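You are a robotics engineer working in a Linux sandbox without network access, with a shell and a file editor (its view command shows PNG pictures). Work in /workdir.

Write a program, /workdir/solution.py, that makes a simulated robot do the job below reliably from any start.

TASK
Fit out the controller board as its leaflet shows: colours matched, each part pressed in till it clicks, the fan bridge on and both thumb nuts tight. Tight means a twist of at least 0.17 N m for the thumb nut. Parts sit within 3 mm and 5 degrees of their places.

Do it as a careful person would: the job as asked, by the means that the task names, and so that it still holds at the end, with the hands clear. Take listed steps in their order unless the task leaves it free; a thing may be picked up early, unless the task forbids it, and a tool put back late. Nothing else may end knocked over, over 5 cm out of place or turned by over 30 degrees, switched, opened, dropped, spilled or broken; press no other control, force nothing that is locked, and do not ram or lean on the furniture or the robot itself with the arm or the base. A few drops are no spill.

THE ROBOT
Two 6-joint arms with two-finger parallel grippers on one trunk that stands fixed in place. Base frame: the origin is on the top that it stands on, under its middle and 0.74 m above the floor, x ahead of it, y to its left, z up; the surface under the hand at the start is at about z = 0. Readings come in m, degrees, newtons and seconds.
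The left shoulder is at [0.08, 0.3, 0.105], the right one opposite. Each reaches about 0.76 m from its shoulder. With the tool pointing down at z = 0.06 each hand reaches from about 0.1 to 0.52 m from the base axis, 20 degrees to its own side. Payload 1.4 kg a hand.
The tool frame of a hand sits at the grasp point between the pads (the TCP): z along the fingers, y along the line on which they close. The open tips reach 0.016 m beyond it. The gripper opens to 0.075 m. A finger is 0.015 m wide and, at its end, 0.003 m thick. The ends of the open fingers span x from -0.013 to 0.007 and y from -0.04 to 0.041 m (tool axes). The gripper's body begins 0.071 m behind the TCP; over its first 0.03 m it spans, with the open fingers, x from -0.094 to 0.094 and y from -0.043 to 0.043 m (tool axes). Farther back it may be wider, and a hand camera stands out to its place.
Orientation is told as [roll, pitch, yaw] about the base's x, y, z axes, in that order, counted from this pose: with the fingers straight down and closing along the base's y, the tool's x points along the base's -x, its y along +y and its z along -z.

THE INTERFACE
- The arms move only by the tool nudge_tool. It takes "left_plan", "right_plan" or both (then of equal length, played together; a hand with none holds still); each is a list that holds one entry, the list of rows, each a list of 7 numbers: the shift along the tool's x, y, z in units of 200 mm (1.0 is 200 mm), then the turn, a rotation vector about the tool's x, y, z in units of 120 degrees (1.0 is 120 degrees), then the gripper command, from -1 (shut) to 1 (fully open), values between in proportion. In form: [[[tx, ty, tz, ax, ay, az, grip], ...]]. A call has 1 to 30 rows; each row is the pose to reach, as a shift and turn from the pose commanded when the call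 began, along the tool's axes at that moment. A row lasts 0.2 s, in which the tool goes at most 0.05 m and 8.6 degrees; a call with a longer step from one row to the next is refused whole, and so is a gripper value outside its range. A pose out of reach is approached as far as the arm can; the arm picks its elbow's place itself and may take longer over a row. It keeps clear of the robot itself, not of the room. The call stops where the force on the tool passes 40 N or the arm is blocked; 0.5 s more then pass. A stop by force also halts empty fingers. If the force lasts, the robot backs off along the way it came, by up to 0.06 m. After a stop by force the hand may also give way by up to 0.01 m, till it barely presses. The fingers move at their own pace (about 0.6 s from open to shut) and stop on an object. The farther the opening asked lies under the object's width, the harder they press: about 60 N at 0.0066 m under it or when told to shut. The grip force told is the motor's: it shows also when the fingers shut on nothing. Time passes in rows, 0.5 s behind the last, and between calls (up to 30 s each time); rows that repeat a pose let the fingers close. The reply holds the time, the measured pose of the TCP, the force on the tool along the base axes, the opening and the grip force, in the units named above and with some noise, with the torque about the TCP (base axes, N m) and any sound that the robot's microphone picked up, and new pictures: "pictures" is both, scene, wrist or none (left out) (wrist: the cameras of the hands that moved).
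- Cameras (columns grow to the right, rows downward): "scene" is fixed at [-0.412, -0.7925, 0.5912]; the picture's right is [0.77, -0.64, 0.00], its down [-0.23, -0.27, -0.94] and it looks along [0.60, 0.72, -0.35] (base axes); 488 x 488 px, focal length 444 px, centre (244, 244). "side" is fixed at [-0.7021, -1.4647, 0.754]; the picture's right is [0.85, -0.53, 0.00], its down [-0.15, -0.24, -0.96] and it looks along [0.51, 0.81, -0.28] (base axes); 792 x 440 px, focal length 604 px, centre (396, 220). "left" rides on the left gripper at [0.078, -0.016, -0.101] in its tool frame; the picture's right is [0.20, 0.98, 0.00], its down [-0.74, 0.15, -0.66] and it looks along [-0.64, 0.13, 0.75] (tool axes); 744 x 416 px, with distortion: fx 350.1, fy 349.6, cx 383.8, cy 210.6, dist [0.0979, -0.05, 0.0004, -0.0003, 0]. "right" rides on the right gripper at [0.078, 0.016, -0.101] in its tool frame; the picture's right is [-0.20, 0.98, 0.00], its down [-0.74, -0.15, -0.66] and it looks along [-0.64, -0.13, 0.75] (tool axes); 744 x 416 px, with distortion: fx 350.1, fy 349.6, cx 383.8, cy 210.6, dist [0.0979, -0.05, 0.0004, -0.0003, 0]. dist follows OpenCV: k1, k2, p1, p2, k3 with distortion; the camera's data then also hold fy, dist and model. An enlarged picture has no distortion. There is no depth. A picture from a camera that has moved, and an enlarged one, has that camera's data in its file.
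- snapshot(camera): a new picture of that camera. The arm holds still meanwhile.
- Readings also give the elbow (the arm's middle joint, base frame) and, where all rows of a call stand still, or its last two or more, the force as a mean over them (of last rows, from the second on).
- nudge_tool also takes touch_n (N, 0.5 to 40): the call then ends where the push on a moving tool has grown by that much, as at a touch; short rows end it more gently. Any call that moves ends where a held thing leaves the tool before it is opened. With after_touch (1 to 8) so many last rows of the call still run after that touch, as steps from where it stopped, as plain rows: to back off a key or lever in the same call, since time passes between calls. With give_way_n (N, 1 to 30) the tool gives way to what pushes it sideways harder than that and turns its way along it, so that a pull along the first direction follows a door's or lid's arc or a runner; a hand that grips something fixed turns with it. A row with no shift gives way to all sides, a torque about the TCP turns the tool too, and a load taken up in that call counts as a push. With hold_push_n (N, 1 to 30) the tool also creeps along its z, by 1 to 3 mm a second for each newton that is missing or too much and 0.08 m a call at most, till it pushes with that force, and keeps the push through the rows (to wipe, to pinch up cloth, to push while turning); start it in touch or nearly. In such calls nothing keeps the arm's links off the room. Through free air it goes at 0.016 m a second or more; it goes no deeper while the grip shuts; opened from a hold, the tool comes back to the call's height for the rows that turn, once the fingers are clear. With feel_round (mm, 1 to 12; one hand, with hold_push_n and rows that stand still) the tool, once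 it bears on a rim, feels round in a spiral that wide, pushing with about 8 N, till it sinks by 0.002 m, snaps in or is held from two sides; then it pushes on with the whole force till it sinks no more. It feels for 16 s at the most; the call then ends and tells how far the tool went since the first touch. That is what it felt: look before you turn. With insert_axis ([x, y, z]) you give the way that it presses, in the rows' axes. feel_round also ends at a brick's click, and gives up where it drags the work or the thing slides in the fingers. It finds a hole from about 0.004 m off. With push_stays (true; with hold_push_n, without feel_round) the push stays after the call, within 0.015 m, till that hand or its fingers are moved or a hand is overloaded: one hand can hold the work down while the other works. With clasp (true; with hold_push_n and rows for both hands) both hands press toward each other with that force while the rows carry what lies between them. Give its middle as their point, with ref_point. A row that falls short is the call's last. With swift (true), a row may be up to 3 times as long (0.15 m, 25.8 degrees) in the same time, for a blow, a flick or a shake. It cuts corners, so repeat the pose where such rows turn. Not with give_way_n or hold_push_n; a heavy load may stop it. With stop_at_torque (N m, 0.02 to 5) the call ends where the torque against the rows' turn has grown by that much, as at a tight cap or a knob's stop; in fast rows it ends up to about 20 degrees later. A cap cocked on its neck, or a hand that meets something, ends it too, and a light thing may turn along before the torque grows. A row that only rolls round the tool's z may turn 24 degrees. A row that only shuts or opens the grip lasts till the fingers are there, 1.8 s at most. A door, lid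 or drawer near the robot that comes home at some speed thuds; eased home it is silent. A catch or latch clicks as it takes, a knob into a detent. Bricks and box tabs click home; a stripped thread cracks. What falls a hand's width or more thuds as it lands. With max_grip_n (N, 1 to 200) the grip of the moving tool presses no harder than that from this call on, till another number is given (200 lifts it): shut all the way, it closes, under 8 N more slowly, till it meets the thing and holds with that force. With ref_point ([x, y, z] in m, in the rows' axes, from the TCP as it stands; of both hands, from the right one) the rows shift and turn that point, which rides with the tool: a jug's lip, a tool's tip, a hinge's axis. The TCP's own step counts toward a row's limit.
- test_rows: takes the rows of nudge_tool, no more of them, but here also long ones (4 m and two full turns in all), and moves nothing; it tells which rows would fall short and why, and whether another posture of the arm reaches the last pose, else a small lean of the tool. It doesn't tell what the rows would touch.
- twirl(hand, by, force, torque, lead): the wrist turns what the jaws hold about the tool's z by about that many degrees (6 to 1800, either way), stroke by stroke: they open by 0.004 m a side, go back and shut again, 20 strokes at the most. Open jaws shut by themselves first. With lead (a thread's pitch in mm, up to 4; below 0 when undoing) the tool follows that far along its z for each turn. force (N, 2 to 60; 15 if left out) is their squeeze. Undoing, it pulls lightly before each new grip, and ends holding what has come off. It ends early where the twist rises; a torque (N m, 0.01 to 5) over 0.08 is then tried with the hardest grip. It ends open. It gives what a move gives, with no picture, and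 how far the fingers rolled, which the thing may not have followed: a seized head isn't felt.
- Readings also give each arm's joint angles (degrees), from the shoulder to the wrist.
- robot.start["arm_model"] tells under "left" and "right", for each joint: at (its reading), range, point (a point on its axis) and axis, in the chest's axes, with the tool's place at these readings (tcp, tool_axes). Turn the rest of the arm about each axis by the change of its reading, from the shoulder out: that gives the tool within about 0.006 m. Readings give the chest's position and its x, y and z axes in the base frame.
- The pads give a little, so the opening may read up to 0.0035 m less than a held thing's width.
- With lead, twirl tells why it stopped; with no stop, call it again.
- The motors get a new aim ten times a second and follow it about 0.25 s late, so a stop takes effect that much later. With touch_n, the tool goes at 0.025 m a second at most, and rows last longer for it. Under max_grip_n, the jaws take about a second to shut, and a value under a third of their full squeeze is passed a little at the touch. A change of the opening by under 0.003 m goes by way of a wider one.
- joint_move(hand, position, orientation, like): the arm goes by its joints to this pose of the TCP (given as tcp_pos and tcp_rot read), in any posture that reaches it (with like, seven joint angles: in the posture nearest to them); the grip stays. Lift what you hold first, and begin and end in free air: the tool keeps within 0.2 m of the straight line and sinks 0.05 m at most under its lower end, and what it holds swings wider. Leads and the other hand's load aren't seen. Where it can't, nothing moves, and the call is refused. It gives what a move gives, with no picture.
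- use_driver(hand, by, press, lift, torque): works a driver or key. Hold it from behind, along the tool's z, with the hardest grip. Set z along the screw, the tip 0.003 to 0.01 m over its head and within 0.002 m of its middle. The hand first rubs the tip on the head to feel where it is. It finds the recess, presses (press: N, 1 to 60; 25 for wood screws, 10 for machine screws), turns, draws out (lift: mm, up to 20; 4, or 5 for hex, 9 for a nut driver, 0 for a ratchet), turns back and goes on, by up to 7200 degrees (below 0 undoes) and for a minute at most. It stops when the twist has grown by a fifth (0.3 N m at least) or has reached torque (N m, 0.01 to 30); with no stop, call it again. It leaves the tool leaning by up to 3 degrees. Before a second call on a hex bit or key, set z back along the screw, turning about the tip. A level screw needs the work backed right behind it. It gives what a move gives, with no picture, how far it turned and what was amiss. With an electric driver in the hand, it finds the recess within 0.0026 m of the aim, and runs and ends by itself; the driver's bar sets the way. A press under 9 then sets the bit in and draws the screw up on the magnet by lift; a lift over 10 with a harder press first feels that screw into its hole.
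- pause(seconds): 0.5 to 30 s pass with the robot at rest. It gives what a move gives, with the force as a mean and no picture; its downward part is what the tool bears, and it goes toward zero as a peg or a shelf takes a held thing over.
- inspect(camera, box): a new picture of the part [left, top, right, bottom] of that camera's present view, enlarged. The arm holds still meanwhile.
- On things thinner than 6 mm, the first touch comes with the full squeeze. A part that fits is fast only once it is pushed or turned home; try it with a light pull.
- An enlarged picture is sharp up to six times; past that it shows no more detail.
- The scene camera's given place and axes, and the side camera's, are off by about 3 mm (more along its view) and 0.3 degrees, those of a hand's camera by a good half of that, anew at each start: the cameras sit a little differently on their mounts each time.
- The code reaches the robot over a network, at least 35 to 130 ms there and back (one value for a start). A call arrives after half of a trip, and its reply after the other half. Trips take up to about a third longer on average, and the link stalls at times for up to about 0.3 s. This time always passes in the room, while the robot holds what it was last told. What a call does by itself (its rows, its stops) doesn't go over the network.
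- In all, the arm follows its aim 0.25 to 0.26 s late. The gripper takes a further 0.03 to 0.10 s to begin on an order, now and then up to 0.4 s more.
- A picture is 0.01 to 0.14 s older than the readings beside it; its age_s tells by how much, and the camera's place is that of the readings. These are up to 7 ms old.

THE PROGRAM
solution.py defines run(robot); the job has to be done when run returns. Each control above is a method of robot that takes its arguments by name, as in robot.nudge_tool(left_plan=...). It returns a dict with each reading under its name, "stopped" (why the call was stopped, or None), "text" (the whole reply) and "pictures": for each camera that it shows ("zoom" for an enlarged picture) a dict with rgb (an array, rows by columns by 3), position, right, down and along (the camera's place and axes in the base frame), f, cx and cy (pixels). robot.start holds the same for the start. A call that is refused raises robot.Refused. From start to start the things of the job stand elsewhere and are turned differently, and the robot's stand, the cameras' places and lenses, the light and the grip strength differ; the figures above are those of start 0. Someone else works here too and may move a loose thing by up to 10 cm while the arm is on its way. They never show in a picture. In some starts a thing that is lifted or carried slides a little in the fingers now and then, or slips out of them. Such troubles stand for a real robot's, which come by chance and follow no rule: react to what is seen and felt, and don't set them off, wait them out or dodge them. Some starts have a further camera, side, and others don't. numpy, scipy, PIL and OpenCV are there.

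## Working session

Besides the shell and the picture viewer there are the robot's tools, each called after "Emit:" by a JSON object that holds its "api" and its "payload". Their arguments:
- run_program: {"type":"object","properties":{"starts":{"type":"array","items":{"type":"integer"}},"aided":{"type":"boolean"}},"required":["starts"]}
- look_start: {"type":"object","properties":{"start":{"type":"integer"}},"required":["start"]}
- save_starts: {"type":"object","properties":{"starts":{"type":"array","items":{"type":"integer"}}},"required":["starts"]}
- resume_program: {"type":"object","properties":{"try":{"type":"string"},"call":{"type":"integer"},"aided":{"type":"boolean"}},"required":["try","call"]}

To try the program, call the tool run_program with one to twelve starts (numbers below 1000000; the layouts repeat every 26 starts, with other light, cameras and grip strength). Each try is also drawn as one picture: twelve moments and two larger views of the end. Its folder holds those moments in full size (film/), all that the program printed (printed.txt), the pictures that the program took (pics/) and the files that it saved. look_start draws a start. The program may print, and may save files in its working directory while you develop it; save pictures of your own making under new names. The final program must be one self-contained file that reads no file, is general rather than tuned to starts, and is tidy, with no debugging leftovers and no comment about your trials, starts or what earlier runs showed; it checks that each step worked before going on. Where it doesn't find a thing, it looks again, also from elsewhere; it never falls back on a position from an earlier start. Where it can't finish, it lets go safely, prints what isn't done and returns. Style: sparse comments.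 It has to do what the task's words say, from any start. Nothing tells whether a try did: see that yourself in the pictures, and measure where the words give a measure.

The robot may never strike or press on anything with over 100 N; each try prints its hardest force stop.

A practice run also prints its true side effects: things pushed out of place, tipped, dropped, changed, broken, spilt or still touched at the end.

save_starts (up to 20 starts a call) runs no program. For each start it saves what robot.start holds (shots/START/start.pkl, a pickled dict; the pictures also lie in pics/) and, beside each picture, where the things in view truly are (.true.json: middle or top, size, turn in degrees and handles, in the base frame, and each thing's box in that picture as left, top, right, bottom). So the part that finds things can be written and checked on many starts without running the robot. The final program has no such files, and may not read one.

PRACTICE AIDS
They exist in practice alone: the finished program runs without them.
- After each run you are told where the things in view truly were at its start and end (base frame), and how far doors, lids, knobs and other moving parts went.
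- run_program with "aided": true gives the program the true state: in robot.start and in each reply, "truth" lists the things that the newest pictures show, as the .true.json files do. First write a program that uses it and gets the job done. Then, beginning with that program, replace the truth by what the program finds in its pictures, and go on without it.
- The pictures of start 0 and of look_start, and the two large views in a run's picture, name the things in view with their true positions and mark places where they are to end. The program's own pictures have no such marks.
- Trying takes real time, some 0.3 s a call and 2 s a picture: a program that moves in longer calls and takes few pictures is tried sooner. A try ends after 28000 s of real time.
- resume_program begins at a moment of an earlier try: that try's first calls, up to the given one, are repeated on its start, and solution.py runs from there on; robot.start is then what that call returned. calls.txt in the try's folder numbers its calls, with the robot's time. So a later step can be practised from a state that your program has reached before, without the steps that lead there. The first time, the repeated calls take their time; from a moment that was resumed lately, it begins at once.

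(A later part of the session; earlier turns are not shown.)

```bash
cd /workdir; cat src/a_geo.py src/b_models.py
```

```text
"""Fits out the arm controller board, guided by the hand cameras."""
import contextlib
import functools
import itertools
from collections import namedtuple

import cv2
import numpy as np
from scipy import ndimage
from scipy.optimize import least_squares
from scipy.spatial import ConvexHull
from scipy.spatial.transform import Rotation

MM = 1e-3
DEG = np.pi / 180
X, Y, Z = np.eye(3)
DOWN = np.diag([-1.0, 1.0, -1.0])


# ---------------------------------------------------------------- geometry

def unit(v):
    return v / np.maximum(np.linalg.norm(v, axis=-1, keepdims=True), 1e-12)


def cross(a, b):
    return a[..., [1, 2, 0]] * b[..., [2, 0, 1]] - a[..., [2, 0, 1]] * b[..., [1, 2, 0]]


def rot(vector):
    return cv2.Rodrigues(np.asarray(vector, float))[0]


def rotvec(matrix):
    return Rotation.from_matrix(matrix[:3, :3]).as_rotvec()


def frame(rotation=None, place=(0, 0, 0)):
    pose = np.eye(4)
    if rotation is not None:
        pose[:3, :3] = rotation
    pose[:3, 3] = place
    return pose


def inv(pose):
    return frame(pose[:3, :3].T, -pose[:3, :3].T @ pose[:3, 3])


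def apply(pose, points):
    return np.asarray(points) @ pose[:3, :3].T + pose[:3, 3]


def shifted(poses, shift):
    poses = poses.copy()
    poses[..., :3, 3] += shift
    return poses


def stepped(pose, step):
    """The pose shifted by step[:3] and turned about its own origin by step[3:]."""
    return frame(rot(step[3:]) @ pose[:3, :3], pose[:3, 3] + step[:3])


def step_between(start, end):
    return np.r_[end[:3, 3] - start[:3, 3], rotvec(end[:3, :3] @ start[:3, :3].T)]


def yaw_of(pose):
    return np.arctan2(pose[1, 0], pose[0, 0])


def upright(pose):
    return pose[2, 2] > 0.9


def wrapped(angle):
    return (angle + np.pi) % (2 * np.pi) - np.pi


def nearest_rotation(matrix):
    left, _, right = np.linalg.svd(matrix)
    return left @ right


# ---------------------------------------------------------------- solids

# Mean tone, then its spread: along the streak that gloss and blur draw (x, y), across it, and in brightness.
PALETTE = {
    "wood": (0.115, 0.33, 2.95, 0.01, 0.045, 0.025, 0.25), "red": (0.63, 0.53, 2.55, 0.17, 0.09, 0.06, 0.28),
    "blue": (-0.11, -0.37, 2.58, 0.08, 0.18, 0.05, 0.28), "yellow": (0.18, 0.85, 2.72, 0.02, 0.2, 0.045, 0.3),
    "purple": (0.29, -0.2, 2.56, 0.055, -0.13, 0.055, 0.28), "green": (-0.35, 0.3, 2.72, 0.12, 0.015, 0.055, 0.28),
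    "teal": (-0.43, -0.13, 2.7, 0.15, 0.1, 0.055, 0.28), "orange": (0.48, 0.82, 2.78, 0.05, 0.13, 0.045, 0.25),
    "pcb": (-0.26, 0.15, 2.52, 0.09, 0.025, 0.05, 0.22), "black": (0.055, 0.12, 2.35, 0.015, 0.07, 0.04, 0.22),
    "pale": (0.048, 0.14, 3.02, 0.012, 0.055, 0.032, 0.22), "finger": (0.04, 0.1, 2.55, 0.012, 0.055, 0.03, 0.2),
}
COLOUR = {name: index for index, name in enumerate(PALETTE)}


class Piece:
    """A convex solid of one colour; its corners are given in mm."""

    def __init__(self, corners, colour, bevel=0.0, traced=True):
        self.corners = np.array(corners, float) * MM
        self.colour, self.bevel, self.traced = COLOUR[colour], bevel * MM, traced
        hull = ConvexHull(self.corners)
        _, first = np.unique(hull.equations.round(6) + 0.0, axis=0, return_index=True)
        self.planes = hull.equations[first]
        normals = hull.equations[:, :3]
        self.edges = [
            (*self.corners[np.delete(hull.simplices[i], k)], normals[i], normals[j])
            for i, row in enumerate(hull.neighbors) for k, j in enumerate(row)
            if j > i and normals[i] @ normals[j] < 0.9999]

    def placed(self, pose):
        return Piece(apply(pose, self.corners) / MM, list(PALETTE)[self.colour], self.bevel / MM, self.traced)


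def prism(outline, z0, z1, colour, **options):
    return Piece([(x, y, z) for x, y in outline for z in (z0, z1)], colour, **options)


def rectangle(width, depth, x=0.0, y=0.0):
    return [(x + i * width / 2, y + j * depth / 2) for i, j in ((1, 1), (-1, 1), (-1, -1), (1, -1))]


def box(width, depth, z0, z1, colour, x=0.0, y=0.0, **options):
    return prism(rectangle(width, depth, x, y), z0, z1, colour, **options)


def disc(diameter, z0, z1, colour, x=0.0, y=0.0, sides=12, **options):
    angles = np.arange(sides) * 2 * np.pi / sides
    radius = diameter / 2 * 3 / (1 + 2 * np.cos(np.pi / sides))
    outline = np.c_[x + radius * np.cos(angles), y + radius * np.sin(angles)]
    return prism(outline, z0, z1, colour, **options)


def keyed_foot(width, depth, height, key, colour):
    outline = rectangle(width, depth)[1:] + [(width / 2, depth / 2 - key), (width / 2 - key, depth / 2)]
    return prism(outline, 0, height, colour)


def socket(width, depth, z0, z1, colour, x=0.0, y=0.0, wall=2.6, lead=1.1):
    """Four walls whose tops slope inward; width and depth are the outer sizes."""
    outer = rectangle(width, depth, x, y)
    inner = rectangle(width - 2 * wall, depth - 2 * wall, x, y)
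    return [Piece([(*outer[k], z) for k in (i - 1, i) for z in (z0, z1)]
                  + [(*inner[k], z) for k in (i - 1, i) for z in (z0, z1 - lead)], colour)
            for i in range(4)]


class Shape:
    """A rigid union of pieces, with points along its edges for tracking."""

    def __init__(self, pieces, spacing=1.5):
        self.pieces = pieces
        self.planes = np.tile([0.0, 0, 0, -1], (len(pieces), max(len(p.planes) for p in pieces), 1))
        for row, piece in zip(self.planes, pieces):
            row[:len(piece.planes)] = piece.planes
        self.colours = np.array([p.colour for p in pieces])
        self.centres = np.array([(p.corners.min(0) + p.corners.max(0)) / 2 for p in pieces])
        self.radii = np.array([np.linalg.norm(p.corners - c, axis=1).max()
                               for p, c in zip(pieces, self.centres)])
        self.core = max(pieces, key=lambda p: np.ptp(p.corners, axis=0).prod()).planes
        self.corners = np.vstack([p.corners for p in pieces])
        self.centre = (self.corners.min(0) + self.corners.max(0)) / 2
        self.radius = np.linalg.norm(self.corners - self.centre, axis=1).max()
        rows = []
        for piece in pieces:
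            for a, b, n1, n2 in piece.edges:
                length = np.linalg.norm(b - a)
                count = int(round(length / (spacing * MM) + 0.3))
                rows += [np.r_[a + (b - a) * (k + 0.5) / count, (b - a) / length, n1, n2,
                               piece.bevel, piece.traced, piece.colour] for k in range(count)]
        rows = np.array(rows)
        self.trace = rows[rows[:, 13] > 0]

    def back_to_front(self, eye):
        """The order in which to paint the pieces, judged by the faces of the largest one."""
        heights = self.centres @ self.core[:, :3].T + self.core[:, 3]
        facing = np.sign(self.core[:, :3] @ eye + self.core[:, 3])[heights.argmax(1)]
        return np.argsort(np.maximum(heights.max(1), 0) * facing)

    def skin(self, spacing):
        """Points all over the pieces' surfaces, about that many mm apart."""
        points = []
        for piece in self.pieces:
            for triangle in piece.corners[ConvexHull(piece.corners).simplices]:
                count = int(np.ptp(triangle, axis=0).max() / (spacing * MM) * 2) + 1
                points += [np.array([i, j, count - i - j]) @ triangle / count
                           for i in range(count + 1) for j in range(count + 1 - i)]
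        points = np.vstack([self.corners, points])
        _, first = np.unique(np.round(points / (spacing * MM)), axis=0, return_index=True)
        return np.vstack([np.unique(self.corners, axis=0), points[first]])

    def cast(self, origin, rays):
        """Distance, colour and face normal of each unit ray's first hit."""
        reach, colour, normal = np.full(len(rays), np.inf), np.zeros(len(rays), int), np.zeros(rays.shape)
        to_centres = self.centres - origin
        miss = (to_centres ** 2).sum(1) - np.maximum(rays @ to_centres.T, 0) ** 2
        ray, piece = np.nonzero(miss < self.radii ** 2)
        height = (self.planes[..., :3] @ origin + self.planes[..., 3])[piece]
        slope = np.einsum("pfk,pk->pf", self.planes[piece, :, :3], rays[ray])
        crossing = -height / np.where(np.abs(slope) < 1e-9, 1e-9, slope)
        entries = np.where(slope <= -1e-9, crossing, -np.inf)
        entry = entries.max(1)
        hit = np.flatnonzero((entry < np.where(slope > -1e-9, crossing, np.inf).min(1)) & (entry > 0))
        hit = hit[np.argsort(-entry[hit])]
        reach[ray[hit]] = entry[hit]
        colour[ray[hit]] = self.colours[piece[hit]]
        normal[ray[hit]] = self.planes[piece[hit], entries[hit].argmax(1), :3]
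        return reach, colour, normal


def cast(bodies, origin, rays):
    """First hits among (shape, pose) bodies: distance, colour, normal and the body's index."""
    reach, colour = np.full(len(rays), np.inf), np.zeros(len(rays), int)
    normal, owner = np.zeros(rays.shape), np.full(len(rays), -1)
    for index, (shape, pose) in enumerate(bodies):
        to_centre = apply(pose, shape.centre) - origin
        near = np.flatnonzero(to_centre @ to_centre - np.maximum(rays @ to_centre, 0) ** 2 < shape.radius ** 2)
        if len(near):
            far, tint, face = shape.cast(apply(inv(pose), origin), rays[near] @ pose[:3, :3])
            first = far < reach[near]
            near = near[first]
            reach[near], colour[near], owner[near] = far[first], tint[first], index
            normal[near] = face[first] @ pose[:3, :3].T
    return reach, colour, normal, owner


# ---------------------------------------------------------------- the kit and the gripper

PCB_TOP = 12.0
FOOT = 7.6
RIM = 6.9
STANDOFF = 38.2
STUD = 10.3
DRIVER_COLOURS = ("red", "blue", "yellow", "purple")
FUSE_COLOURS = ("red", "blue", "yellow")
COLUMNS = (-69, -23, 23, 69)
FUSE_COLUMNS = (38, 66, 94)
STUD_PLACES = ((-102, 44), (102, 44))


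class Kind:
    """A kind of part. Its grips are boxes (width, depth, z0, z1, x) in mm that the jaws may take."""

    def __init__(self, name, colour, pieces, grips, symmetry=1, spacing=1.0):
        self.name, self.colour, self.symmetry = name, COLOUR[colour], symmetry
        self.shape = Shape(pieces, spacing)
        self.grips = np.array(grips, float) * MM
        self.turns = np.array([frame(rot(Z * 2 * np.pi * k / symmetry)) for k in range(symmetry)])
        self.rests = self._rests()

    def _rests(self):
        """The poses in which the part can lie on the table, the upright one first."""
        corners = self.shape.corners
        weight = np.average(self.shape.centres, 0, [np.ptp(piece.corners, axis=0).prod() for piece in self.shape.pieces])
        rests = [np.eye(4)]
        for plane in ConvexHull(corners).equations:
            rest = frame(Rotation.align_vectors(-Z, plane[:3])[0].as_matrix(), -plane[3] * Z)
            placed = apply(rest, corners) / MM
            base = cv2.convexHull(np.float32(placed[placed[:, 2] < 0.3, :2]))
            steady = cv2.pointPolygonTest(base, tuple(apply(rest, weight)[:2] / MM), True) > 1.2
            if steady and all(rest[2, :3] @ (other @ turn)[2, :3] < 0.97 for other in rests for turn in self.turns):
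                rests.append(rest)
        return rests


def driver(colour):
    top = FOOT + 10.3
    return Kind(f"{colour} driver module", colour, [
        keyed_foot(18, 28, FOOT, 4.2, "black"), box(23, 33, FOOT, top, colour, bevel=0.6),
        *socket(19.2, 19.2, top, top + 3.9, colour, y=5, wall=2.25, lead=1.0),
        box(10.3, 10.3, top, top + 0.1, "pale", y=5), disc(6.5, top, top + 1.3, "pale", y=-11.1),
    ], [(23, 33, 10, top, 0)])


def heat_sink(colour):
    fins = [box(1.15, 14, 4.6, 17, colour, x=3.21 * k) for k in range(-2, 3)]
    return Kind(f"{colour} heat sink", colour, [box(14, 14, 0, 4.6, colour, bevel=0.3)] + fins,
                [(14, 14, 6.7, 17, 0)], symmetry=2)


def fuse(colour):
    label = box(6, 10, 28.6, 28.65, "wood", traced=False)
    return Kind(f"{colour} fuse", colour, [box(6, 24, 0, FOOT, "pale"), box(9, 29, FOOT, 28.6, colour, bevel=0.6), label],
                [(9, 29, 13, 28.6, 0)], symmetry=2)


DRIVERS = [driver(colour) for colour in DRIVER_COLOURS]
HEAT_SINKS = [heat_sink(colour) for colour in DRIVER_COLOURS]
FUSES = [fuse(colour) for colour in FUSE_COLOURS]
TERMINAL = Kind("terminal block", "green", [
    keyed_foot(20, 11, FOOT, 3.5, "green"), box(23, 13.8, FOOT, 20.5, "green", bevel=0.5),
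    *(disc(3.7, 20.5, 20.7, "pale", 5.12 * (k - 1.5), 1.6, sides=8) for k in range(4)),
    *(box(3, 0.2, 10.4, 15.2, "black", 5.12 * (k - 1.5), -6.93) for k in range(4)),
], [(23, 13.8, 10, 20.5, 0)], spacing=0.8)
PROCESSOR = Kind("processor module", "teal", [
    keyed_foot(46, 16, FOOT, 4, "black"), box(52, 22, FOOT, 16.2, "teal", bevel=0.6),
    box(22, 16, 16.2, 19, "pale", x=5, bevel=0.3), box(7.3, 9.2, 16.2, 19.3, "pale", x=-22.5, bevel=0.5),
], [(52, 22, 9.7, 16.2, 0)])
RELAY = Kind("relay", "orange", [
    keyed_foot(22, 22, FOOT, 4, "black"), box(26, 26, FOOT, 31.7, "orange", bevel=0.6),
    disc(4, 31.7, 31.9, "black", 8.2, 8.2, sides=8),
], [(26, 26, 15, 31.7, 0)])
BRIDGE = Kind("fan bridge", "black", [box(222, 40, 0, 2.4, "pale")] + [piece for side in (-1, 1) for piece in (
    box(39.7, 39.7, 2.4, 14, "black", 46 * side, bevel=0.6), disc(16.2, 14, 14.3, "pale", 46 * side, sides=16),
    disc(7, 2.4, 2.45, "black", 102 * side))],
    [(39.7, 39.7, 5, 14, 46 * side) for side in (-1, 1)], symmetry=2, spacing=2.0)
NUT = Kind("thumb nut", "pale", [
    disc(24.5, 0, 12.3, "wood", sides=24, traced=False), disc(24.5, 12.3, 12.4, "pale", sides=24),
    disc(6.8, 12.4, 12.45, "black"),
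], [(24.5, 24.5, 3.5, 12.4, 0)], symmetry=24)
BRIDGE.rests = BRIDGE.rests[:1]
KINDS = DRIVERS + HEAT_SINKS + [TERMINAL, PROCESSOR, RELAY] + FUSES + [BRIDGE, NUT]


def board_pieces():
    """The empty board: x to the right, y to the back, the origin on top of its middle."""
    pieces = [box(231.7, 151.6, -PCB_TOP, -3, "black"), box(224, 144, -3, 0, "pcb")]
    for x, colour in zip(COLUMNS, DRIVER_COLOURS):
        pieces += [box(31.2, 41.4, 0, 0.05, colour, x, 44), *socket(23.8, 33.8, 0, RIM, "black", x, 44),
                   *socket(25.8, 16.8, 0, RIM, "green", x, -52)]
    for x, colour in zip(FUSE_COLUMNS, FUSE_COLOURS):
        pieces += [box(19.2, 36.3, 0, 0.05, colour, x, -8), *socket(11.8, 29.8, 0, RIM, "black", x, -8)]
    pieces += socket(51.8, 21.8, 0, RIM, "black", -66, -8) + socket(27.8, 27.8, 0, RIM, "pale", -4, -8)
    for x, y in STUD_PLACES:
        pieces += [disc(10.8, 0, STANDOFF, "yellow", x, y), disc(6, STANDOFF, STANDOFF + STUD, "pale", x, y),
                   disc(8, 0, 7.6, "black", x, -56), disc(6.4, 7.6, 7.7, "pale", x, -56),
                   box(22, 23.6, -PCB_TOP, 2 - PCB_TOP, "pale", 127 * np.sign(x)),
                   disc(9, 2 - PCB_TOP, 5 - PCB_TOP, "pale", 127 * np.sign(x), traced=False)]
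    return pieces


def finger_pieces(side, sections, **options):
    """Sections are (z, least x, thickness, set-back of the inner face); side is +1 or -1."""
    rings = [[(x, side * y, z) for x, y in ((6.1, back), (6.1, thick), (least, back / 2), (least, back / 2 + 1))]
             for z, least, thick, back in sections]
    return [Piece(a + b, "finger", **options) for a, b in zip(rings, rings[1:])]


FINGER_ENDS = ((14.6, -5.6, 2.9, 0), (-9.6, -25.4, 7, 1.4), (-27.2, -42.2, 13.7, 2.9))
FINGER_ROOTS = ((-27.2, -43, 14, 2), (-42, -70, 22, 0), (-52, -98, 27, 0), (-70, -98, 27, 0))
BOARD = Kind("controller board", "pcb", board_pieces(), [], spacing=2.5)
FINGERS = {side: Shape(finger_pieces(side, FINGER_ENDS) + finger_pieces(side, FINGER_ROOTS, traced=False), 1.5)
           for side in (-1, 1)}
PALM = Shape([box(104, 86, -90, -64, "finger", x=-46), disc(60, -200, -90, "finger", x=-44, sides=8)], 6)
ARM_FOOT = Shape([box(76, 204, 0, 20, "finger"), disc(80, 20, 70, "finger")], 50)
MAST = np.array([-0.03, 0.0, 0.0])
CAMERA_CASE = Shape([box(34, 80, -128, -93, "finger", x=86)], 6)
```

```bash
cd /workdir; cat src/c_track.py src/d_kin.py src/e_arm.py
```

```text
# ---------------------------------------------------------------- pictures and edge tracking

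TONE_AXES = np.array([[0.707, -0.707, 0], [0.408, 0.408, -0.816], [0.2, 0.2, 0.2]], np.float32).T


def tone(rgb):
    """Two log-chroma values and a weakened log-brightness."""
    return np.log(np.asarray(rgb, np.float32) + 12) @ TONE_AXES


TONES, STREAKS, SPREADS = np.split(np.float32(list(PALETTE.values())), [3, 5], axis=1)
STREAK_LENGTHS = np.linalg.norm(STREAKS, axis=1)
WOOD_RGB = np.array([190, 160, 115])


def camera_frame(picture):
    axes = np.array([picture["right"], picture["down"], picture["along"]]).T
    return frame(nearest_rotation(axes), picture["position"])


class View:
    """A colour-balanced picture with its lens and its camera's pose in the room."""

    def __init__(self, picture, pose, gains, gripper=()):
        self.image = picture["rgb"].astype(np.float32) * np.float32(gains)
        self.size = np.array(self.image.shape[1::-1])
        self.focal = np.array([picture["f"], picture.get("fy", picture["f"])])
        self.centre = np.array([picture["cx"], picture["cy"]]) - 0.5
        self.lens = np.array(picture.get("dist", np.zeros(5)), float)
        self.pose = pose
        self.open = ~self.covered(gripper, 4)

    def covered(self, bodies, stride):
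        """Where the bodies show, a little generously, at every so many pixels."""
        counts = self.size[::-1] // stride + 1
        pixels = np.indices(counts).reshape(2, -1).T[:, ::-1] * float(stride)
        hits = np.isfinite(cast(bodies, self.pose[:3, 3], self.rays(pixels))[0])
        return ndimage.binary_dilation(hits.reshape(counts), iterations=2)

    def _bend(self, flat):
        k1, k2, p1, p2, _ = self.lens
        x, y = flat[..., 0], flat[..., 1]
        r2 = np.minimum(x * x + y * y, 2.0)
        radial = flat * (k1 * r2 + k2 * r2 * r2)[..., None]
        return radial + np.stack([2 * p1 * x * y + p2 * (r2 + 2 * x * x), p1 * (r2 + 2 * y * y) + 2 * p2 * x * y], -1)

    def project(self, points):
        local = apply(inv(self.pose), points)
        flat = local[..., :2] / np.maximum(local[..., 2:], 1e-3)
        return (flat + self._bend(flat)) * self.focal + self.centre

    def rays(self, pixels):
        bent = flat = (pixels - self.centre) / self.focal
        for _ in range(4 if self.lens.any() else 0):
            flat = bent - self._bend(flat)
        return unit(np.concatenate([flat, np.ones_like(flat[..., :1])], -1)) @ self.pose[:3, :3].T

    def inside(self, pixels, margin=3):
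        return ((pixels > margin) & (pixels < self.size - 1 - margin)).all(-1)

    def sees(self, pixels):
        cells = np.clip(pixels / 4 + 0.5, 0, self.size // 4).astype(int)
        return self.inside(pixels) & self.open[cells[..., 1], cells[..., 0]]

    def sample(self, pixels):
        return cv2.remap(self.image, np.float32(pixels), None, cv2.INTER_LINEAR, borderMode=cv2.BORDER_REPLICATE)

    def pixel_size(self, point):
        return np.linalg.norm(point - self.pose[:3, 3]) / self.focal[0]


def strangeness(tones, colours):
    """The squared distance of the tones from the palette's colours, in units of their spread."""
    x, y, light = np.moveaxis(tones - TONES[colours], -1, 0)
    cosine, sine = np.moveaxis(STREAKS[colours], -1, 0) / STREAK_LENGTHS[colours]
    return (((x * cosine + y * sine) / STREAK_LENGTHS[colours]) ** 2
            + ((x * sine - y * cosine) / SPREADS[colours, 0]) ** 2 + (light / SPREADS[colours, 1]) ** 2)


def likeness(tones, colours):
    return (1 + strangeness(tones, colours) / 20) ** -2


class Outline:
    """The edges of a body that a view should show, with the colours on their two sides."""

    def __init__(self, view, shape, pose, others):
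        self.view = view
        rows, turn, eye = shape.trace, pose[:3, :3], view.pose[:3, 3]
        sight = unit(rows[:, :3] - apply(inv(pose), eye))
        n1, n2 = rows[:, 6:9], rows[:, 9:12]
        front1, front2 = (n1 * sight).sum(1) < 0, (n2 * sight).sum(1) < 0
        rim = front1 != front2
        keep = rim | (front1 & ((n1 * n2).sum(1) < 0.8))
        keep &= view.inside(view.project(apply(pose, rows[:, :3])))
        keep &= np.abs((rows[:, 3:6] * sight).sum(1)) < 0.97
        rows, sight, n1, n2, rim = rows[keep], sight[keep], n1[keep], n2[keep], rim[keep]
        outward = unit(cross(rows[:, 3:6], sight))
        outward *= np.sign((outward * (n1 + n2)).sum(1) + 1e-9)[:, None]
        sharp = apply(pose, rows[:, :3])
        pixels = view.project(sharp)
        tangent = unit(view.project(sharp + rows[:, 3:6] @ turn.T * 1e-4) - pixels)
        normals = np.c_[tangent[:, 1], -tangent[:, 0]]
        normals *= np.sign(((view.project(sharp + outward @ turn.T * 1e-4) - pixels) * normals).sum(1))[:, None]
        aside = np.clip(0.5 * MM / view.pixel_size(apply(pose, shape.centre)), 1.2, 3.0)
        rays = view.rays(np.vstack([pixels, pixels - aside * normals, pixels + aside * normals]))
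        reach, colour, face, _ = (np.split(a, 3) for a in cast([(shape, pose)] + others, eye, rays))
        depth = np.linalg.norm(sharp - eye, axis=1)
        stepped_back = np.minimum(reach[2], 9) > depth + 3 * MM
        shaded = ((face[1] * face[2]).sum(1) < 0.8) | stepped_back
        keep = (reach[0] > depth - 0.4 * MM) & (np.abs(reach[1] - depth) < 4 * MM) & (reach[2] > depth - 4 * MM)
        keep &= (colour[1] != colour[2]) | shaded
        rounded = rows[:, :3] + rows[:, 12:13] * (np.where(rim[:, None], outward, unit(n1 + n2)) - n1 - n2)
        self.points, self.normals = rounded[keep], normals[keep]
        self.inner, self.outer = colour[1][keep], colour[2][keep]

    def search(self, pose, span):
        """Looks across each edge for its place; gives the pixels found and their weights."""
        view, count = self.view, len(self.points)
        if not count:
            return np.zeros((0, 2)), np.zeros(0)
        world = apply(pose, self.points)
        span = max(span / view.pixel_size(world.mean(0)), 2.0)
        stride = max(span / 12, 0.75)
        half = int(np.ceil(span / stride))
        offsets = np.arange(-half - 3, half + 4) * stride
        pixels = view.project(world)
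        colours = view.sample(pixels[:, None] + offsets[:, None] * self.normals[:, None])
        tones = tone(colours)
        change = (tones[:, 1:-5] + tones[:, 2:-4] - tones[:, 4:-2] - tones[:, 5:-1]) / 2
        expected = TONES[self.inner] - TONES[self.outer]
        same = (self.inner == self.outer)[:, None]
        contrast = np.where(same, np.abs(change[..., 2]), (change * unit(expected)[:, None]).sum(2))
        contrast = np.clip(contrast / np.where(same, 0.35, 0.1 + 0.5 * np.linalg.norm(expected, axis=1)[:, None]), 0, 1.5)
        match = ((0.1 + 0.9 * likeness(tones[:, :-6], self.inner[:, None]))
                 * (0.4 + 0.6 * likeness(tones[:, 6:], self.outer[:, None])))
        score = contrast * match
        best = (score * np.exp(-0.7 * (offsets[3:-3] / span) ** 2)).argmax(1)
        rows = np.arange(count)[:, None]
        window = colours[rows, best[:, None] + np.arange(7)]
        slope = (np.diff(window, axis=1) * unit(window[:, 5] - window[:, 1])[:, None]).sum(2)
        slope = np.maximum(slope - 0.3 * slope.max(1, keepdims=True), 0) ** 2 + 1e-9
        found = offsets[best + 3] + stride * (slope @ (np.arange(6) - 2.5)) / slope.sum(1)
        weights = np.minimum(score[rows[:, 0], best], 1.0) * view.inside(pixels)
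        return pixels + found[:, None] * self.normals, np.where(weights > 0.08, weights, 0)

    def errors(self, pose, pixels):
        """The distances to the pixels found, in metres, and how a step of the pose changes them."""
        view = self.view
        world = apply(pose, self.points)
        local = apply(inv(view.pose), world)
        scale = local[:, 2] / view.focal[0]
        errors = ((pixels - view.project(world)) * self.normals).sum(1) * scale
        push = np.c_[self.normals, -(self.normals * local[:, :2]).sum(1) / local[:, 2]] @ view.pose[:3, :3].T
        return errors, np.c_[push, cross(world - pose[:3, 3], push)], scale


class Fit:
    """A body's pose, drawn from a guess onto the edges in the views."""

    def __init__(self, views, shape, guess, doubt, others=(), spans=(4, 2, 1, 0.6), axes=np.eye(3)):
        self.pose, self.quality, self.count = guess, 0.0, 0
        axes = np.kron(np.eye(2), axes)
        prior = axes @ np.diag(1 / np.square(doubt)) @ axes.T
        self.information = np.zeros((6, 6))
        traced_at = None
        for span in np.array(spans) * MM:
            if traced_at is None or np.abs(step_between(traced_at, self.pose) * [1, 1, 1, .03, .03, .03]).max() > MM:
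                outlines = [Outline(view, shape, self.pose, list(others)) for view in views]
                outlines, traced_at = [o for o in outlines if len(o.points)], self.pose
            if not outlines:
                return
            found = [o.search(self.pose, span) for o in outlines]
            strength = np.concatenate([weights for _, weights in found])
            for softness in (0.6, 0.3, 0.2):
                errors, slopes, scale = map(np.concatenate, zip(*(
                    o.errors(self.pose, pixels) for o, (pixels, _) in zip(outlines, found))))
                noise = 0.1 * MM + 0.5 * scale
                agreement = 1 / (1 + (errors / np.maximum(softness * span, noise)) ** 2) ** 2
                weights = strength * agreement / (3 * np.maximum(0.1 * span, noise)) ** 2
                self.information = slopes.T @ (slopes * weights[:, None])
                pull = slopes.T @ (weights * errors) - prior @ step_between(guess, self.pose)
                self.pose = stepped(self.pose, np.linalg.solve(self.information + prior, pull))
            marked = np.concatenate([o.inner != o.outer for o in outlines])
            close = (strength > 0.15) & (np.abs(errors) < 0.25 * MM + scale)
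            self.count = int(close.sum())
            self.quality = (close * np.where(marked, 1, 0.2)).sum() / (np.where(marked, 1, 0.2).sum() + 3)
            self.outlines, self.found = outlines, found


# ---------------------------------------------------------------- arm kinematics

SHOULDER = np.array([0.02, 0.105])
UPPER_ARM = 0.264
FOREARM = np.array([0.245, 0.06])
WRIST_LINK = 0.074
WRIST_TO_TCP = np.array([0.044, 0.0, 0.1663])
HAND_AT_ZERO = np.array([[0.0, 0, 1], [0, 1, 0], [-1, 0, 0]])
JOINT_RANGE = np.array([[-140, -88, 2, -88, 2, -118], [140, 118, 175, 88, 178, 118]]) * DEG
UNFOLDED = np.array([-5, 90, 85, 90]) * DEG
JOINT_STIFFNESS = np.array([80.0, 80, 80, 10, 10, 10])


def spin(axis, angles):
    """Rotation matrices about a coordinate axis."""
    i, j = (axis + 1) % 3, (axis + 2) % 3
    turn = np.zeros(np.shape(angles) + (3, 3))
    turn[..., axis, axis] = 1
    turn[..., i, i] = turn[..., j, j] = np.cos(angles)
    turn[..., j, i] = np.sin(angles)
    turn[..., i, j] = -turn[..., j, i]
    return turn


def links(joints):
    """Points on the six joint axes, the axes, and the tool's pose."""
    q1, q2, q3, q4, q5, q6 = np.moveaxis(joints, -1, 0)
    turret = spin(2, q1)
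    upper = turret @ spin(1, q2)
    fore = upper @ spin(1, q3 - np.pi / 2)
    pitch = fore @ spin(1, q4)
    swing = pitch @ spin(2, np.pi / 2 - q5)
    hand = swing @ spin(0, q6) @ HAND_AT_ZERO
    shoulder = turret @ [SHOULDER[0], 0, SHOULDER[1]]
    elbow = shoulder + upper[..., 2] * UPPER_ARM
    knuckle = elbow + fore @ [FOREARM[0], 0, FOREARM[1]]
    wrist = knuckle + pitch[..., 0] * WRIST_LINK
    pose = np.zeros(hand.shape[:-2] + (4, 4))
    pose[..., :3, :3], pose[..., :3, 3], pose[..., 3, 3] = hand, wrist + hand @ WRIST_TO_TCP, 1
    points = np.stack([0 * shoulder, shoulder, elbow, knuckle, wrist, wrist], -2)
    axes = np.stack([turret[..., 2], upper[..., 1], fore[..., 1], pitch[..., 1], -swing[..., 2], swing[..., 0]], -2)
    return points, axes, pose


def forward(joints):
    return links(joints)[2]


def jacobian(joints):
    points, axes, pose = links(joints)
    return np.hstack([cross(axes, pose[:3, 3] - points), axes]).T


def inverse(poses):
    """Elbow-up joint angles of tool poses; a pose beyond reach gives a straight arm."""
    hand = poses[..., :3, :3]
    wrist = poses[..., :3, 3] - hand @ WRIST_TO_TCP
    q1 = np.arctan2(wrist[..., 1], wrist[..., 0])
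    hand = spin(2, -q1) @ hand
    swing = -np.arcsin(np.clip(hand[..., 1, 2], -1, 1))
    pitch = np.arctan2(-hand[..., 2, 2], hand[..., 0, 2])
    rolled = spin(2, swing) @ spin(1, -pitch) @ hand
    out = np.hypot(wrist[..., 0], wrist[..., 1]) - WRIST_LINK * np.cos(pitch) - SHOULDER[0]
    up = wrist[..., 2] + WRIST_LINK * np.sin(pitch) - SHOULDER[1]
    fore = np.hypot(*FOREARM)
    bend = np.arccos(np.clip((out ** 2 + up ** 2 - UPPER_ARM ** 2 - fore ** 2) / (2 * UPPER_ARM * fore), -1, 1))
    q2 = np.arctan2(out, up) - np.arctan2(fore * np.sin(bend), UPPER_ARM + fore * np.cos(bend))
    q3 = bend + np.arctan2(FOREARM[1], FOREARM[0])
    return np.stack([q1, q2, q3, pitch - q2 - q3 + np.pi / 2, swing + np.pi / 2,
                     np.arctan2(rolled[..., 2, 1], rolled[..., 1, 1])], -1)


# ---------------------------------------------------------------- one arm and its camera

WIDE_OPEN = 0.075
JOINT_PLAY = np.array([0.3, 0.65, -0.6, 0.35, 0.35, 0.35]) * DEG
SHAKE = (3, -2.5, 2, -1.6, 1.3, -1, 0.6, 0)


class Halted(Exception):
    """A move ended early."""


class Shot:
    """A picture with what is needed to place it again after a new calibration."""

    def __init__(self, arm, picture):
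        self.arm, self.picture, self.joints, self.gap = arm, picture, arm.joints, arm.gap
        self.mount = inv(arm.reading) @ camera_frame(picture)

    def tool(self):
        return self.arm.pose_at(self.joints)

    def camera(self):
        return self.tool() @ shifted(self.mount, self.arm.mount_error)

    def view(self):
        return View(self.picture, self.camera(), self.arm.gains, self.gripper())

    def gripper(self, gap=None):
        tool, half = self.tool(), (gap or self.gap) / 2
        return [(FINGERS[side], tool @ frame(place=Y * side * half)) for side in FINGERS] + [(PALM, tool)]


class Arm:
    """Joint angles are as the motors read them; poses are true ones, as far as calibrated."""

    def __init__(self, robot, side):
        self.robot, self.side, self.sign = robot, side, 1 if side == "left" else -1
        self.foot = frame(place=(0.06, 0.3 * self.sign, 0))
        self.stand, self.offsets, self.hand = self.foot, np.zeros(6), np.eye(4)
        self.mount_error, self.gains = np.zeros(3), np.ones(3)
        self.opening = WIDE_OPEN
        self.read(robot.start)
        self.first_shot = Shot(self, robot.start["pictures"][side])
        self.aim = None

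    def read(self, reply):
        turn = Rotation.from_euler("xyz", reply[f"{self.side}_tcp_rot"], degrees=True).as_matrix()
        self.reading = frame(turn @ DOWN, reply[f"{self.side}_tcp_pos"])
        self.joints = inverse(inv(self.foot) @ self.reading)
        self.gap = reply[f"{self.side}_finger_gap"]
        self.reply = reply

    def posture(self, degrees):
        """Joint angles given for the right arm, mirrored for the left."""
        joints = np.array(degrees, float)
        return (joints if self.sign < 0 else joints * [-1, 1, 1, 1, -1, -1] + [0, 0, 0, 0, 180, 0]) * DEG

    def pose_at(self, joints):
        return self.stand @ forward(joints + self.offsets) @ self.hand

    def joints_for(self, poses):
        return inverse(inv(self.stand) @ poses @ inv(self.hand)) - self.offsets

    @property
    def pose(self):
        return self.pose_at(self.joints)

    def anchor(self):
        """Makes the commanded pose known again by commanding the present one."""
        self.aim = np.clip(self.joints, JOINT_RANGE[0] + DEG / 2, JOINT_RANGE[1] - DEG / 2)
        pose = self.foot @ forward(self.aim)
        angles = Rotation.from_matrix(pose[:3, :3] @ DOWN).as_euler("xyz", degrees=True)
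        self.read(self.robot.joint_move(hand=self.side, position=pose[:3, 3].tolist(), orientation=angles.tolist()))

    def rows(self, path):
        """The rows of one call through these joint angles, from the present aim."""
        grip = 2 * self.opening / WIDE_OPEN - 1
        steps = inv(forward(self.aim)) @ forward(np.array(path))
        return [[*(step[:3, 3] / 0.2).tolist(), *(rotvec(step) / (120 * DEG)).tolist(), grip] for step in steps]

    def divide(self, stations, pace):
        """Joint angles for each row through the stations, at most pace apart."""
        path, last = [], self.aim
        for station in np.clip(stations, JOINT_RANGE[0] + DEG / 2, JOINT_RANGE[1] - DEG / 2):
            poses = forward(np.linspace(last, station, 7))
            steps = np.array([step_between(a, b) for a, b in zip(poses, poses[1:])])
            share = max(np.linalg.norm(steps[:, :3], axis=1).max() / pace,
                        np.linalg.norm(steps[:, 3:], axis=1).max() / (8 * DEG))
            path += list(np.linspace(last, station, int(6 * share) + 2)[1:])
            last = station
        return path

    def play(self, stations, pace=0.04, **options):
        """Moves through the joint angles; gives the replies' text."""
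        if self.aim is None:
            self.anchor()
        path, text = self.divide(stations, pace), ""
        while path:
            turns = np.abs(np.array(path[:30]) - self.aim).sum(1)
            count = max(1, int(np.cumprod(turns < 170 * DEG).sum()))
            plan = {f"{self.side}_plan": [self.rows(path[:count])]}
            self.read(self.robot.nudge_tool(pictures="none", **plan, **options))
            self.aim, path, text = path[count - 1], path[count:], text + self.reply["text"]
            if self.reply["stopped"] or "out of reach" in self.reply["text"]:
                self.aim = None
                raise Halted(self.reply["stopped"] or "out of reach")
        return text

    def line(self, start, end, step=0.01):
        """Joint angles along a straight line of the tool."""
        change = step_between(start, end)
        count = int(np.linalg.norm(change[:3]) / step) + 1
        return list(self.joints_for(np.array([stepped(start, change * k / count) for k in range(1, count + 1)])))

    def settling(self, joints, strength=1.0):
        """A dying shake that takes the joints' friction out of where the arm comes to rest."""
        return [joints + JOINT_PLAY * swing * strength for swing in SHAKE]

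    def pushing(self, joints, force):
        """The aim that makes the tool at these joint angles push with this force."""
        return joints + jacobian(joints + self.offsets)[:3].T @ force / JOINT_STIFFNESS

    def grip(self, opening, **options):
        self.opening = opening
        return self.play([self.joints if self.aim is None else self.aim] * 3, **options)

    def snapshot(self):
        return Shot(self, self.robot.snapshot(camera=self.side)["pictures"][self.side])

    def zoom(self, point, radius):
        """An enlarged shot of the ball round the point."""
        whole = self.first_shot
        view = View(whole.picture, self.pose @ shifted(whole.mount, self.mount_error), self.gains)
        half = view.size / 2 * np.clip(radius / view.pixel_size(point) / (view.size[1] / 2), 0.2, 0.9)
        middle = np.clip(view.project(point), half, view.size - half)
        corners = [int(value) for value in (*(middle - half), *(middle + half))]
        return Shot(self, self.robot.inspect(camera=self.side, box=corners)["pictures"]["zoom"])
```

```bash
cd /workdir; cat src/f_find.py src/g_calib.py src/h_map.py
```

```text
# ---------------------------------------------------------------- recognising things

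WOOD = COLOUR["wood"]
AROUND = len(PALETTE)
CROSS = cv2.getStructuringElement(cv2.MORPH_CROSS, (3, 3))
RESTING = (0.004, 0.004, 0.0007, 0.005, 0.005, 0.15)
LEANING = (0.004, 0.004, 0.003, 0.15, 0.15, 0.15)
Match = namedtuple("Match", "kind pose middle evidence merit")


def level_grid(corner, cell, counts):
    steps = np.stack(np.meshgrid(*map(np.arange, counts), indexing="ij"), -1) * cell
    return corner + np.pad(steps, ((0, 0), (0, 0), (0, 1)))


def suitability(rgb):
    """How well each colour of the palette suits the pixels, beside the best one."""
    odds = (1 + strangeness(tone(rgb)[..., None, :], np.arange(len(PALETTE))) / 8) ** -5
    odds /= STREAK_LENGTHS * SPREADS[:, 0]
    return odds / (odds.max(-1, keepdims=True) + 0.01)


def colour_shares(view, points):
    pixels = view.project(points)
    seen = view.sees(pixels)
    shares = np.zeros(seen.shape + (len(PALETTE),), np.float32)
    shares[seen] = suitability(view.sample(pixels)[seen])
    return shares, seen


def best_views(views, point, radius, count):
    """The views that show most of the disc round the point, the nearer and steeper first."""
    ring = point + radius * np.array([[x, y, 0] for x in (-1, 0, 1) for y in (-1, 0, 1)])
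    shown = np.array([view.sees(view.project(ring)).mean() for view in views])
    nearness = np.array([1 / view.pixel_size(point) for view in views])
    return [views[i] for i in np.argsort(-shown ** 3 * nearness)[:count] if shown[i] > 0.4]


class Patch:
    """A level square of the room as several views show it, for trying poses of a kind on."""

    def __init__(self, views, middle, kind, play, cell):
        self.kind, self.cell, self.middle = kind, cell, middle
        self.slide = int(play / cell) + 1
        self.half = int(kind.shape.radius * 1.3 / cell) + 6
        span = self.half + self.slide
        grid = level_grid(middle - np.array([span, span, 0]) * cell, cell, [2 * span + 1] * 2)
        self.eyes = [view.pose[:3, 3] for view in views]
        layers = []
        for view in views:
            shares, seen = colour_shares(view, grid)
            wood, own = shares[..., [WOOD]], shares[..., [kind.colour]]
            inside = 1.4 * shares + 0.3 * own * (1 - shares) - 0.5 * wood - 0.4
            layers.append(np.dstack([inside, 0.3 * wood - own]) * seen[..., None])
        window = (2 * self.slide + 1,) * 2
        self.windows = np.lib.stride_tricks.sliding_window_view(np.float32(layers), window, axis=(1, 2))

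    def paint(self, pose, eye):
        """The colours that the kind would show and a margin round it; wood stands for no matter."""
        shape = self.kind.shape
        world = apply(pose, shape.corners)
        flat = eye + (world - eye) * ((self.middle[2] - eye[2]) / (world[:, 2:] - eye[2]))
        places = np.int32((((flat - self.middle) / self.cell)[:, 1::-1] + self.half) * 16)
        outlines = np.split(places, np.cumsum([len(piece.corners) for piece in shape.pieces])[:-1])
        labels = np.full((2 * self.half + 1,) * 2, AROUND, np.uint8)
        for index in shape.back_to_front(apply(inv(pose), eye)):
            cv2.fillConvexPoly(labels, cv2.convexHull(outlines[index]), int(shape.colours[index]), shift=4)
        covered = np.uint8(labels < AROUND)
        labels[(cv2.dilate(covered, np.ones((7, 7))) == 0) | (cv2.erode(covered, CROSS) < covered)] = WOOD
        return labels

    def match(self, pose):
        """Slides the pose to where the evidence is greatest."""
        labels = np.array([self.paint(pose, eye) for eye in self.eyes])
        painted = labels[labels > 0]
        evidence = self.windows[(*np.nonzero(labels), painted)]
        sums = evidence.sum(0)
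        best = np.unravel_index(sums.argmax(), sums.shape)
        evidence = evidence[(slice(None), *best)]
        merit = sum(part.sum() / (np.count_nonzero(part) + 0.1 * len(part) + 1)
                    for part in (evidence[painted == AROUND], evidence[painted != AROUND]))
        moved = shifted(pose, np.r_[np.subtract(best, self.slide) * self.cell, 0])
        return Match(self.kind, moved, apply(moved, self.kind.shape.centre), sums.max(), merit)

    def matches(self, rests):
        """The matches of these resting poses in all turns, the best first."""
        shape, found = self.kind.shape, []
        step = np.clip(5 * self.cell / shape.radius, 2 * DEG, 15 * DEG)
        for rest in rests:
            for yaw in np.arange(0, 2 * np.pi / (self.kind.symmetry if upright(rest) else 1) - 1e-3, step):
                pose = frame(rot(Z * yaw)) @ rest
                found.append(self.match(shifted(pose, (self.middle - apply(pose, shape.centre)) * [1, 1, 0])))
        return sorted(found, key=lambda match: -match.evidence)


def balance(shots):
    """The channel gains that give the table's wood its usual colour."""
    grid = level_grid(np.array([0.05, -0.45, 0]), 0.005, (90, 180))
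    colours = []
    for shot in shots:
        view = shot.view()
        pixels = view.project(grid)
        colours.append(view.sample(pixels)[view.sees(pixels)] / shot.arm.gains)
    colours = np.vstack(colours)
    wood = np.median(colours, axis=0)
    for _ in range(3):
        distances = np.linalg.norm((tone(colours) - tone(wood))[:, :2], axis=1)
        wood = np.median(colours[distances < np.percentile(distances, 50)], axis=0)
    return WOOD_RGB / wood


def merged_shares(views, corner, cell, counts):
    """The colours on a level plane, averaged over the views."""
    grid = level_grid(corner, cell, counts)
    total, weight = 0, 1e-3
    for view in views:
        shares, seen = colour_shares(view, grid)
        total, weight = total + shares, weight + seen
    return total / weight[..., None], grid


def peaks(response, spacing, least, count):
    cells = np.argwhere((response == ndimage.maximum_filter(response, spacing)) & (response > least))
    return cells[np.argsort(-response[tuple(cells.T)])[:count]]


def fit_board(shot, guess, play, others=()):
    view = shot.view()
    if play:
        patch = Patch([view], guess[:3, 3], BOARD, play, 0.002)
        guess = max((patch.match(guess @ frame(rot(Z * turn * DEG))) for turn in np.arange(-6, 7, 2)),
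                    key=lambda match: match.evidence).pose
    return Fit([view], BOARD.shape, guess, [0.01] * 3 + [0.06] * 3, shot.gripper() + list(others),
               spans=(6, 5, 4, 3, 2, 1.5, 1))


def locate_board(shots):
    """The board's pose as the uncalibrated shots place it, or None."""
    views = [shot.view() for shot in shots]
    shares, grid = merged_shares(views, np.array([0.0, -0.7, PCB_TOP * MM]), 0.005, (130, 280))
    greens = ndimage.gaussian_filter(shares[..., [COLOUR["pcb"], COLOUR["green"]]].sum(2), 9)
    fits = []
    for cell in peaks(greens, 21, 0.15, 3):
        middle = grid[tuple(cell)]
        for view in best_views(views, middle, 0.08, 2):
            patch = Patch([view], middle, BOARD, 0.05, 0.004)
            guess = patch.matches([frame(place=Z * PCB_TOP * MM)])[0].pose
            fits.append(fit_board(shots[views.index(view)], guess, 0.01))
    fits = [fit for fit in fits if fit.quality > 0.3]
    return max(fits, key=lambda fit: fit.count).pose if fits else None


def spots(shares, grid, kind):
    """Where a small blob of the kind's colour stands out."""
    cell = grid[1, 0, 0] - grid[0, 0, 0]
    share = shares[..., kind.colour]
    size = np.clip(0.3 * kind.shape.radius, 0.005, 0.012) / cell
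    response = ndimage.gaussian_filter(share, size) - ndimage.gaussian_filter(share, 3 * size)
    return [grid[tuple(peak)] for peak in peaks(response, int(2.5 * size), 0.1, 60 if kind is NUT else 20)]


def ribbing(views, pose):
    """How strongly a heat sink's top is ribbed across its x."""
    steps = np.arange(-6, 6.1, 0.25)
    top = apply(pose, np.stack([*np.meshgrid(steps, steps, indexing="ij"), np.full((49, 49), 17)], -1) * MM)
    profiles = [tone(view.sample(view.project(top)))[..., 2].mean(1) for view in views]
    return sum(np.std(profile - ndimage.gaussian_filter1d(profile, 5)) for profile in profiles)


def recognise(views, kind, spot, rests, others=()):
    """The kind's best match near the spot, its merit judged by colours and edges; None if nothing suits."""
    radius = kind.shape.radius
    views = best_views(views, spot, radius * 0.7, 3)
    if not views:
        return None
    middle = np.r_[spot[:2], kind.shape.centre[2] * 1.3]
    cell = max(0.9 * views[0].pixel_size(middle), radius / 36)
    patch = Patch(views, middle, kind, max(0.006, radius * 0.5), cell)

    def refined(pose, doubt=RESTING):
        fit = Fit(views, kind.shape, pose, doubt, others, spans=np.array([3, 2, 1, 0.7]) * max(cell / MM, 1) ** 0.5)
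        match = patch.match(fit.pose)
        merit = (match.merit + fit.quality) / 2 * (1 if upright(pose) else 0.85)
        return match._replace(pose=fit.pose, middle=apply(fit.pose, kind.shape.centre), merit=merit)

    rivals = [patch.matches([rest])[0] for rest in rests]
    most = max(match.evidence for match in rivals)
    rivals = [refined(match.pose) for match in rivals if match.merit > 0.25 and match.evidence > 0.7 * most]
    if not rivals:
        return None
    best = max(rivals, key=lambda match: match.merit * match.evidence)
    turned = [best.pose @ frame(rot(Z * k * np.pi / 2)) for k in range(4 // min(kind.symmetry, 4))]
    if upright(best.pose):
        pose = max(turned, key=lambda pose: ribbing(views, pose) if kind in HEAT_SINKS else patch.match(pose).evidence)
        best = best if pose is turned[0] else refined(pose)
    leaning = refined(best.pose, LEANING)
    return leaning if leaning.merit > best.merit + 0.06 else best


# ---------------------------------------------------------------- calibration on the board

POSE_UNITS = np.array([MM] * 3 + [DEG] * 3)
SHARED_DOUBT = np.array([100 * MM, 100 * MM, 20 * DEG, 5 * MM, DEG, DEG])
ARM_DOUBT = np.r_[np.array([3, 1, 1, 3, 1.5, 3]) * DEG, [MM] * 3]


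def measure_mount(shot):
    """How far the camera sits from its given place, told by the open fingers in its picture."""
    halves = [piece.placed(frame(place=Y * side * WIDE_OPEN / 2)) for side in FINGERS for piece in FINGERS[side].pieces]
    tool = shot.tool()
    fit = Fit([shot.view()], Shape(halves), tool, [0.003] * 3 + [0.002] * 3, spans=(4, 3, 2, 1, 0.7))
    return -apply(inv(tool), fit.pose[:3, 3]) if fit.quality > 0.2 else np.zeros(3)


class Calibration:
    """Finds the arms' joint offsets and the board's pose from sightings of the board."""

    def __init__(self, arms, board):
        self.arms, self.sightings = arms, {}
        self.first = self.board = frame(rot(Z * yaw_of(board)), [*board[:2, 3], PCB_TOP * MM])
        self.doubt = np.r_[SHARED_DOUBT, ARM_DOUBT, ARM_DOUBT]
        self.values = np.zeros(len(self.doubt))

    def add(self, shot, fit):
        if fit.quality > 0.52 and fit.count > 150:
            lever = np.eye(6)
            lever[:3, 3:] = cross(np.eye(3), fit.pose[:3, 3] - shot.tool()[:3, 3]).T
            spread = (np.linalg.inv(fit.information + np.eye(6))
                      + lever @ np.diag(([0.8] * 3 + [0.2] * 3) * POSE_UNITS) ** 2 @ lever.T)
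            self.sightings[shot] = inv(shot.camera()) @ fit.pose, np.linalg.inv(np.linalg.cholesky(spread))

    def count(self, arm):
        return sum(shot.arm is arm for shot in self.sightings)

    def _adopt(self, values):
        shared, *own = np.split(values * self.doubt, [6, 15])
        self.board = stepped(self.first, np.r_[shared[:2], 0, 0, 0, shared[2]])
        for arm, row in zip(self.arms, own):
            arm.stand = frame(rot(np.r_[shared[4:], 0]), Z * shared[3]) @ arm.foot
            arm.offsets, arm.hand = row[:6], frame(place=row[6:])

    def _misfit(self, values):
        self._adopt(values)
        errors = np.array([weights @ step_between(self.board, shot.camera() @ seen)
                           for shot, (seen, weights) in self.sightings.items()])
        return np.r_[(errors / (1 + (errors ** 2).sum(1, keepdims=True) / 40) ** 0.25).ravel(), values]

    def solve(self):
        if self.sightings:
            self.values = least_squares(self._misfit, self.values, max_nfev=15).x
            self._adopt(self.values)

    def take(self, shots, play):
        for shot in shots:
            view = shot.view()
            if view.sees(view.project(apply(self.board, BOARD.shape.centres))).mean() > 0.3:
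                self.add(shot, fit_board(shot, self.board, 0 if shot in self.sightings else play))
        self.solve()


# ---------------------------------------------------------------- what stands on the table

CELL = 0.002
MAP_CORNER = np.array([-0.2, -0.86, 0.0])
MAP = level_grid(MAP_CORNER, CELL, (480, 860))


def map_cells(points):
    cells = np.clip(((points - MAP_CORNER)[..., :2] / CELL + 0.5).astype(int), 0, np.subtract(MAP.shape[:2], 1))
    return cells[..., 0], cells[..., 1]


def widened(heights, cells):
    return cv2.dilate(heights, cv2.getStructuringElement(cv2.MORPH_ELLIPSE, (2 * cells + 1,) * 2))


def clutter_heights(views, known):
    """How high the things that aren't known can be, carved out by the sight lines that end on bare wood."""
    bare = [(suitability(view.image[::2, ::2])[..., WOOD] > 0.6)[:view.size[1] // 2, :view.size[0] // 2]
            | view.covered(known, 2)[:view.size[1] // 2, :view.size[0] // 2] for view in views]
    heights = np.zeros(MAP.shape[:2], np.float32)
    solid = np.ones(heights.shape, bool)
    for level in np.arange(0.002, 0.1, 0.004):
        points = MAP[solid] + Z * level
        seen, free = np.zeros((2, len(points)))
        for view, mask in zip(views, bare):
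            pixels = view.project(points)
            shown = view.sees(pixels)
            columns, rows = (pixels[shown] / 2 + 0.5).astype(int).T
            seen += shown
            free[shown] += mask[rows, columns]
        solid[solid] = (free <= 0.3 * seen) & ((seen > 0) | (level < 0.03))
        heights[solid] = level + 0.002
    return cv2.morphologyEx(heights, cv2.MORPH_OPEN, CROSS)


def body_heights(bodies):
    heights = np.zeros(MAP.shape[:2], np.float32)
    for shape, pose in bodies:
        corners = apply(pose, shape.corners)
        area = tuple(slice(low, high + 1) for low, high in zip(map_cells(corners.min(0)), map_cells(corners.max(0))))
        above = corners.mean(0) + 30 * Z
        rays = unit(MAP[area] - above)
        tops = above[2] + cast([(shape, pose)], above, rays.reshape(-1, 3))[0].reshape(rays.shape[:2]) * rays[..., 2]
        heights[area] = np.maximum(heights[area], tops)
    return heights


def survey_parts(views, wanted, known):
    """The best matches for the wanted kinds, apart from each other and from the known bodies."""
    shares, grid = merged_shares(views, MAP_CORNER + Z * 0.012, CELL, MAP.shape[:2])
    reach = np.hypot(MAP[..., 0] - 0.06, np.abs(MAP[..., 1]) - 0.3)
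    shares[(body_heights(known) > 0) | (reach > 0.66) | (MAP[..., 0] < 0.02)] = 0
    places = [(kind, spot) for kind in KINDS if kind in wanted for spot in spots(shares, grid, kind)]
    left, chosen = list(wanted), []
    for least, rests in ((0.58, 1), (0.35, None)):
        matches = [recognise(views, kind, spot, kind.rests[:rests]) for kind, spot in places
                   if kind in left and apart(spot, chosen)]
        for match in sorted(filter(None, matches), key=lambda match: -match.merit):
            if match.merit > least and match.kind in left and apart(match.middle, chosen):
                chosen.append(match)
                left.remove(match.kind)
    return chosen


def apart(spot, matches):
    return all(np.linalg.norm((spot - match.middle)[:2]) > min(0.015, 1.2 * match.kind.shape.radius) for match in matches)
```

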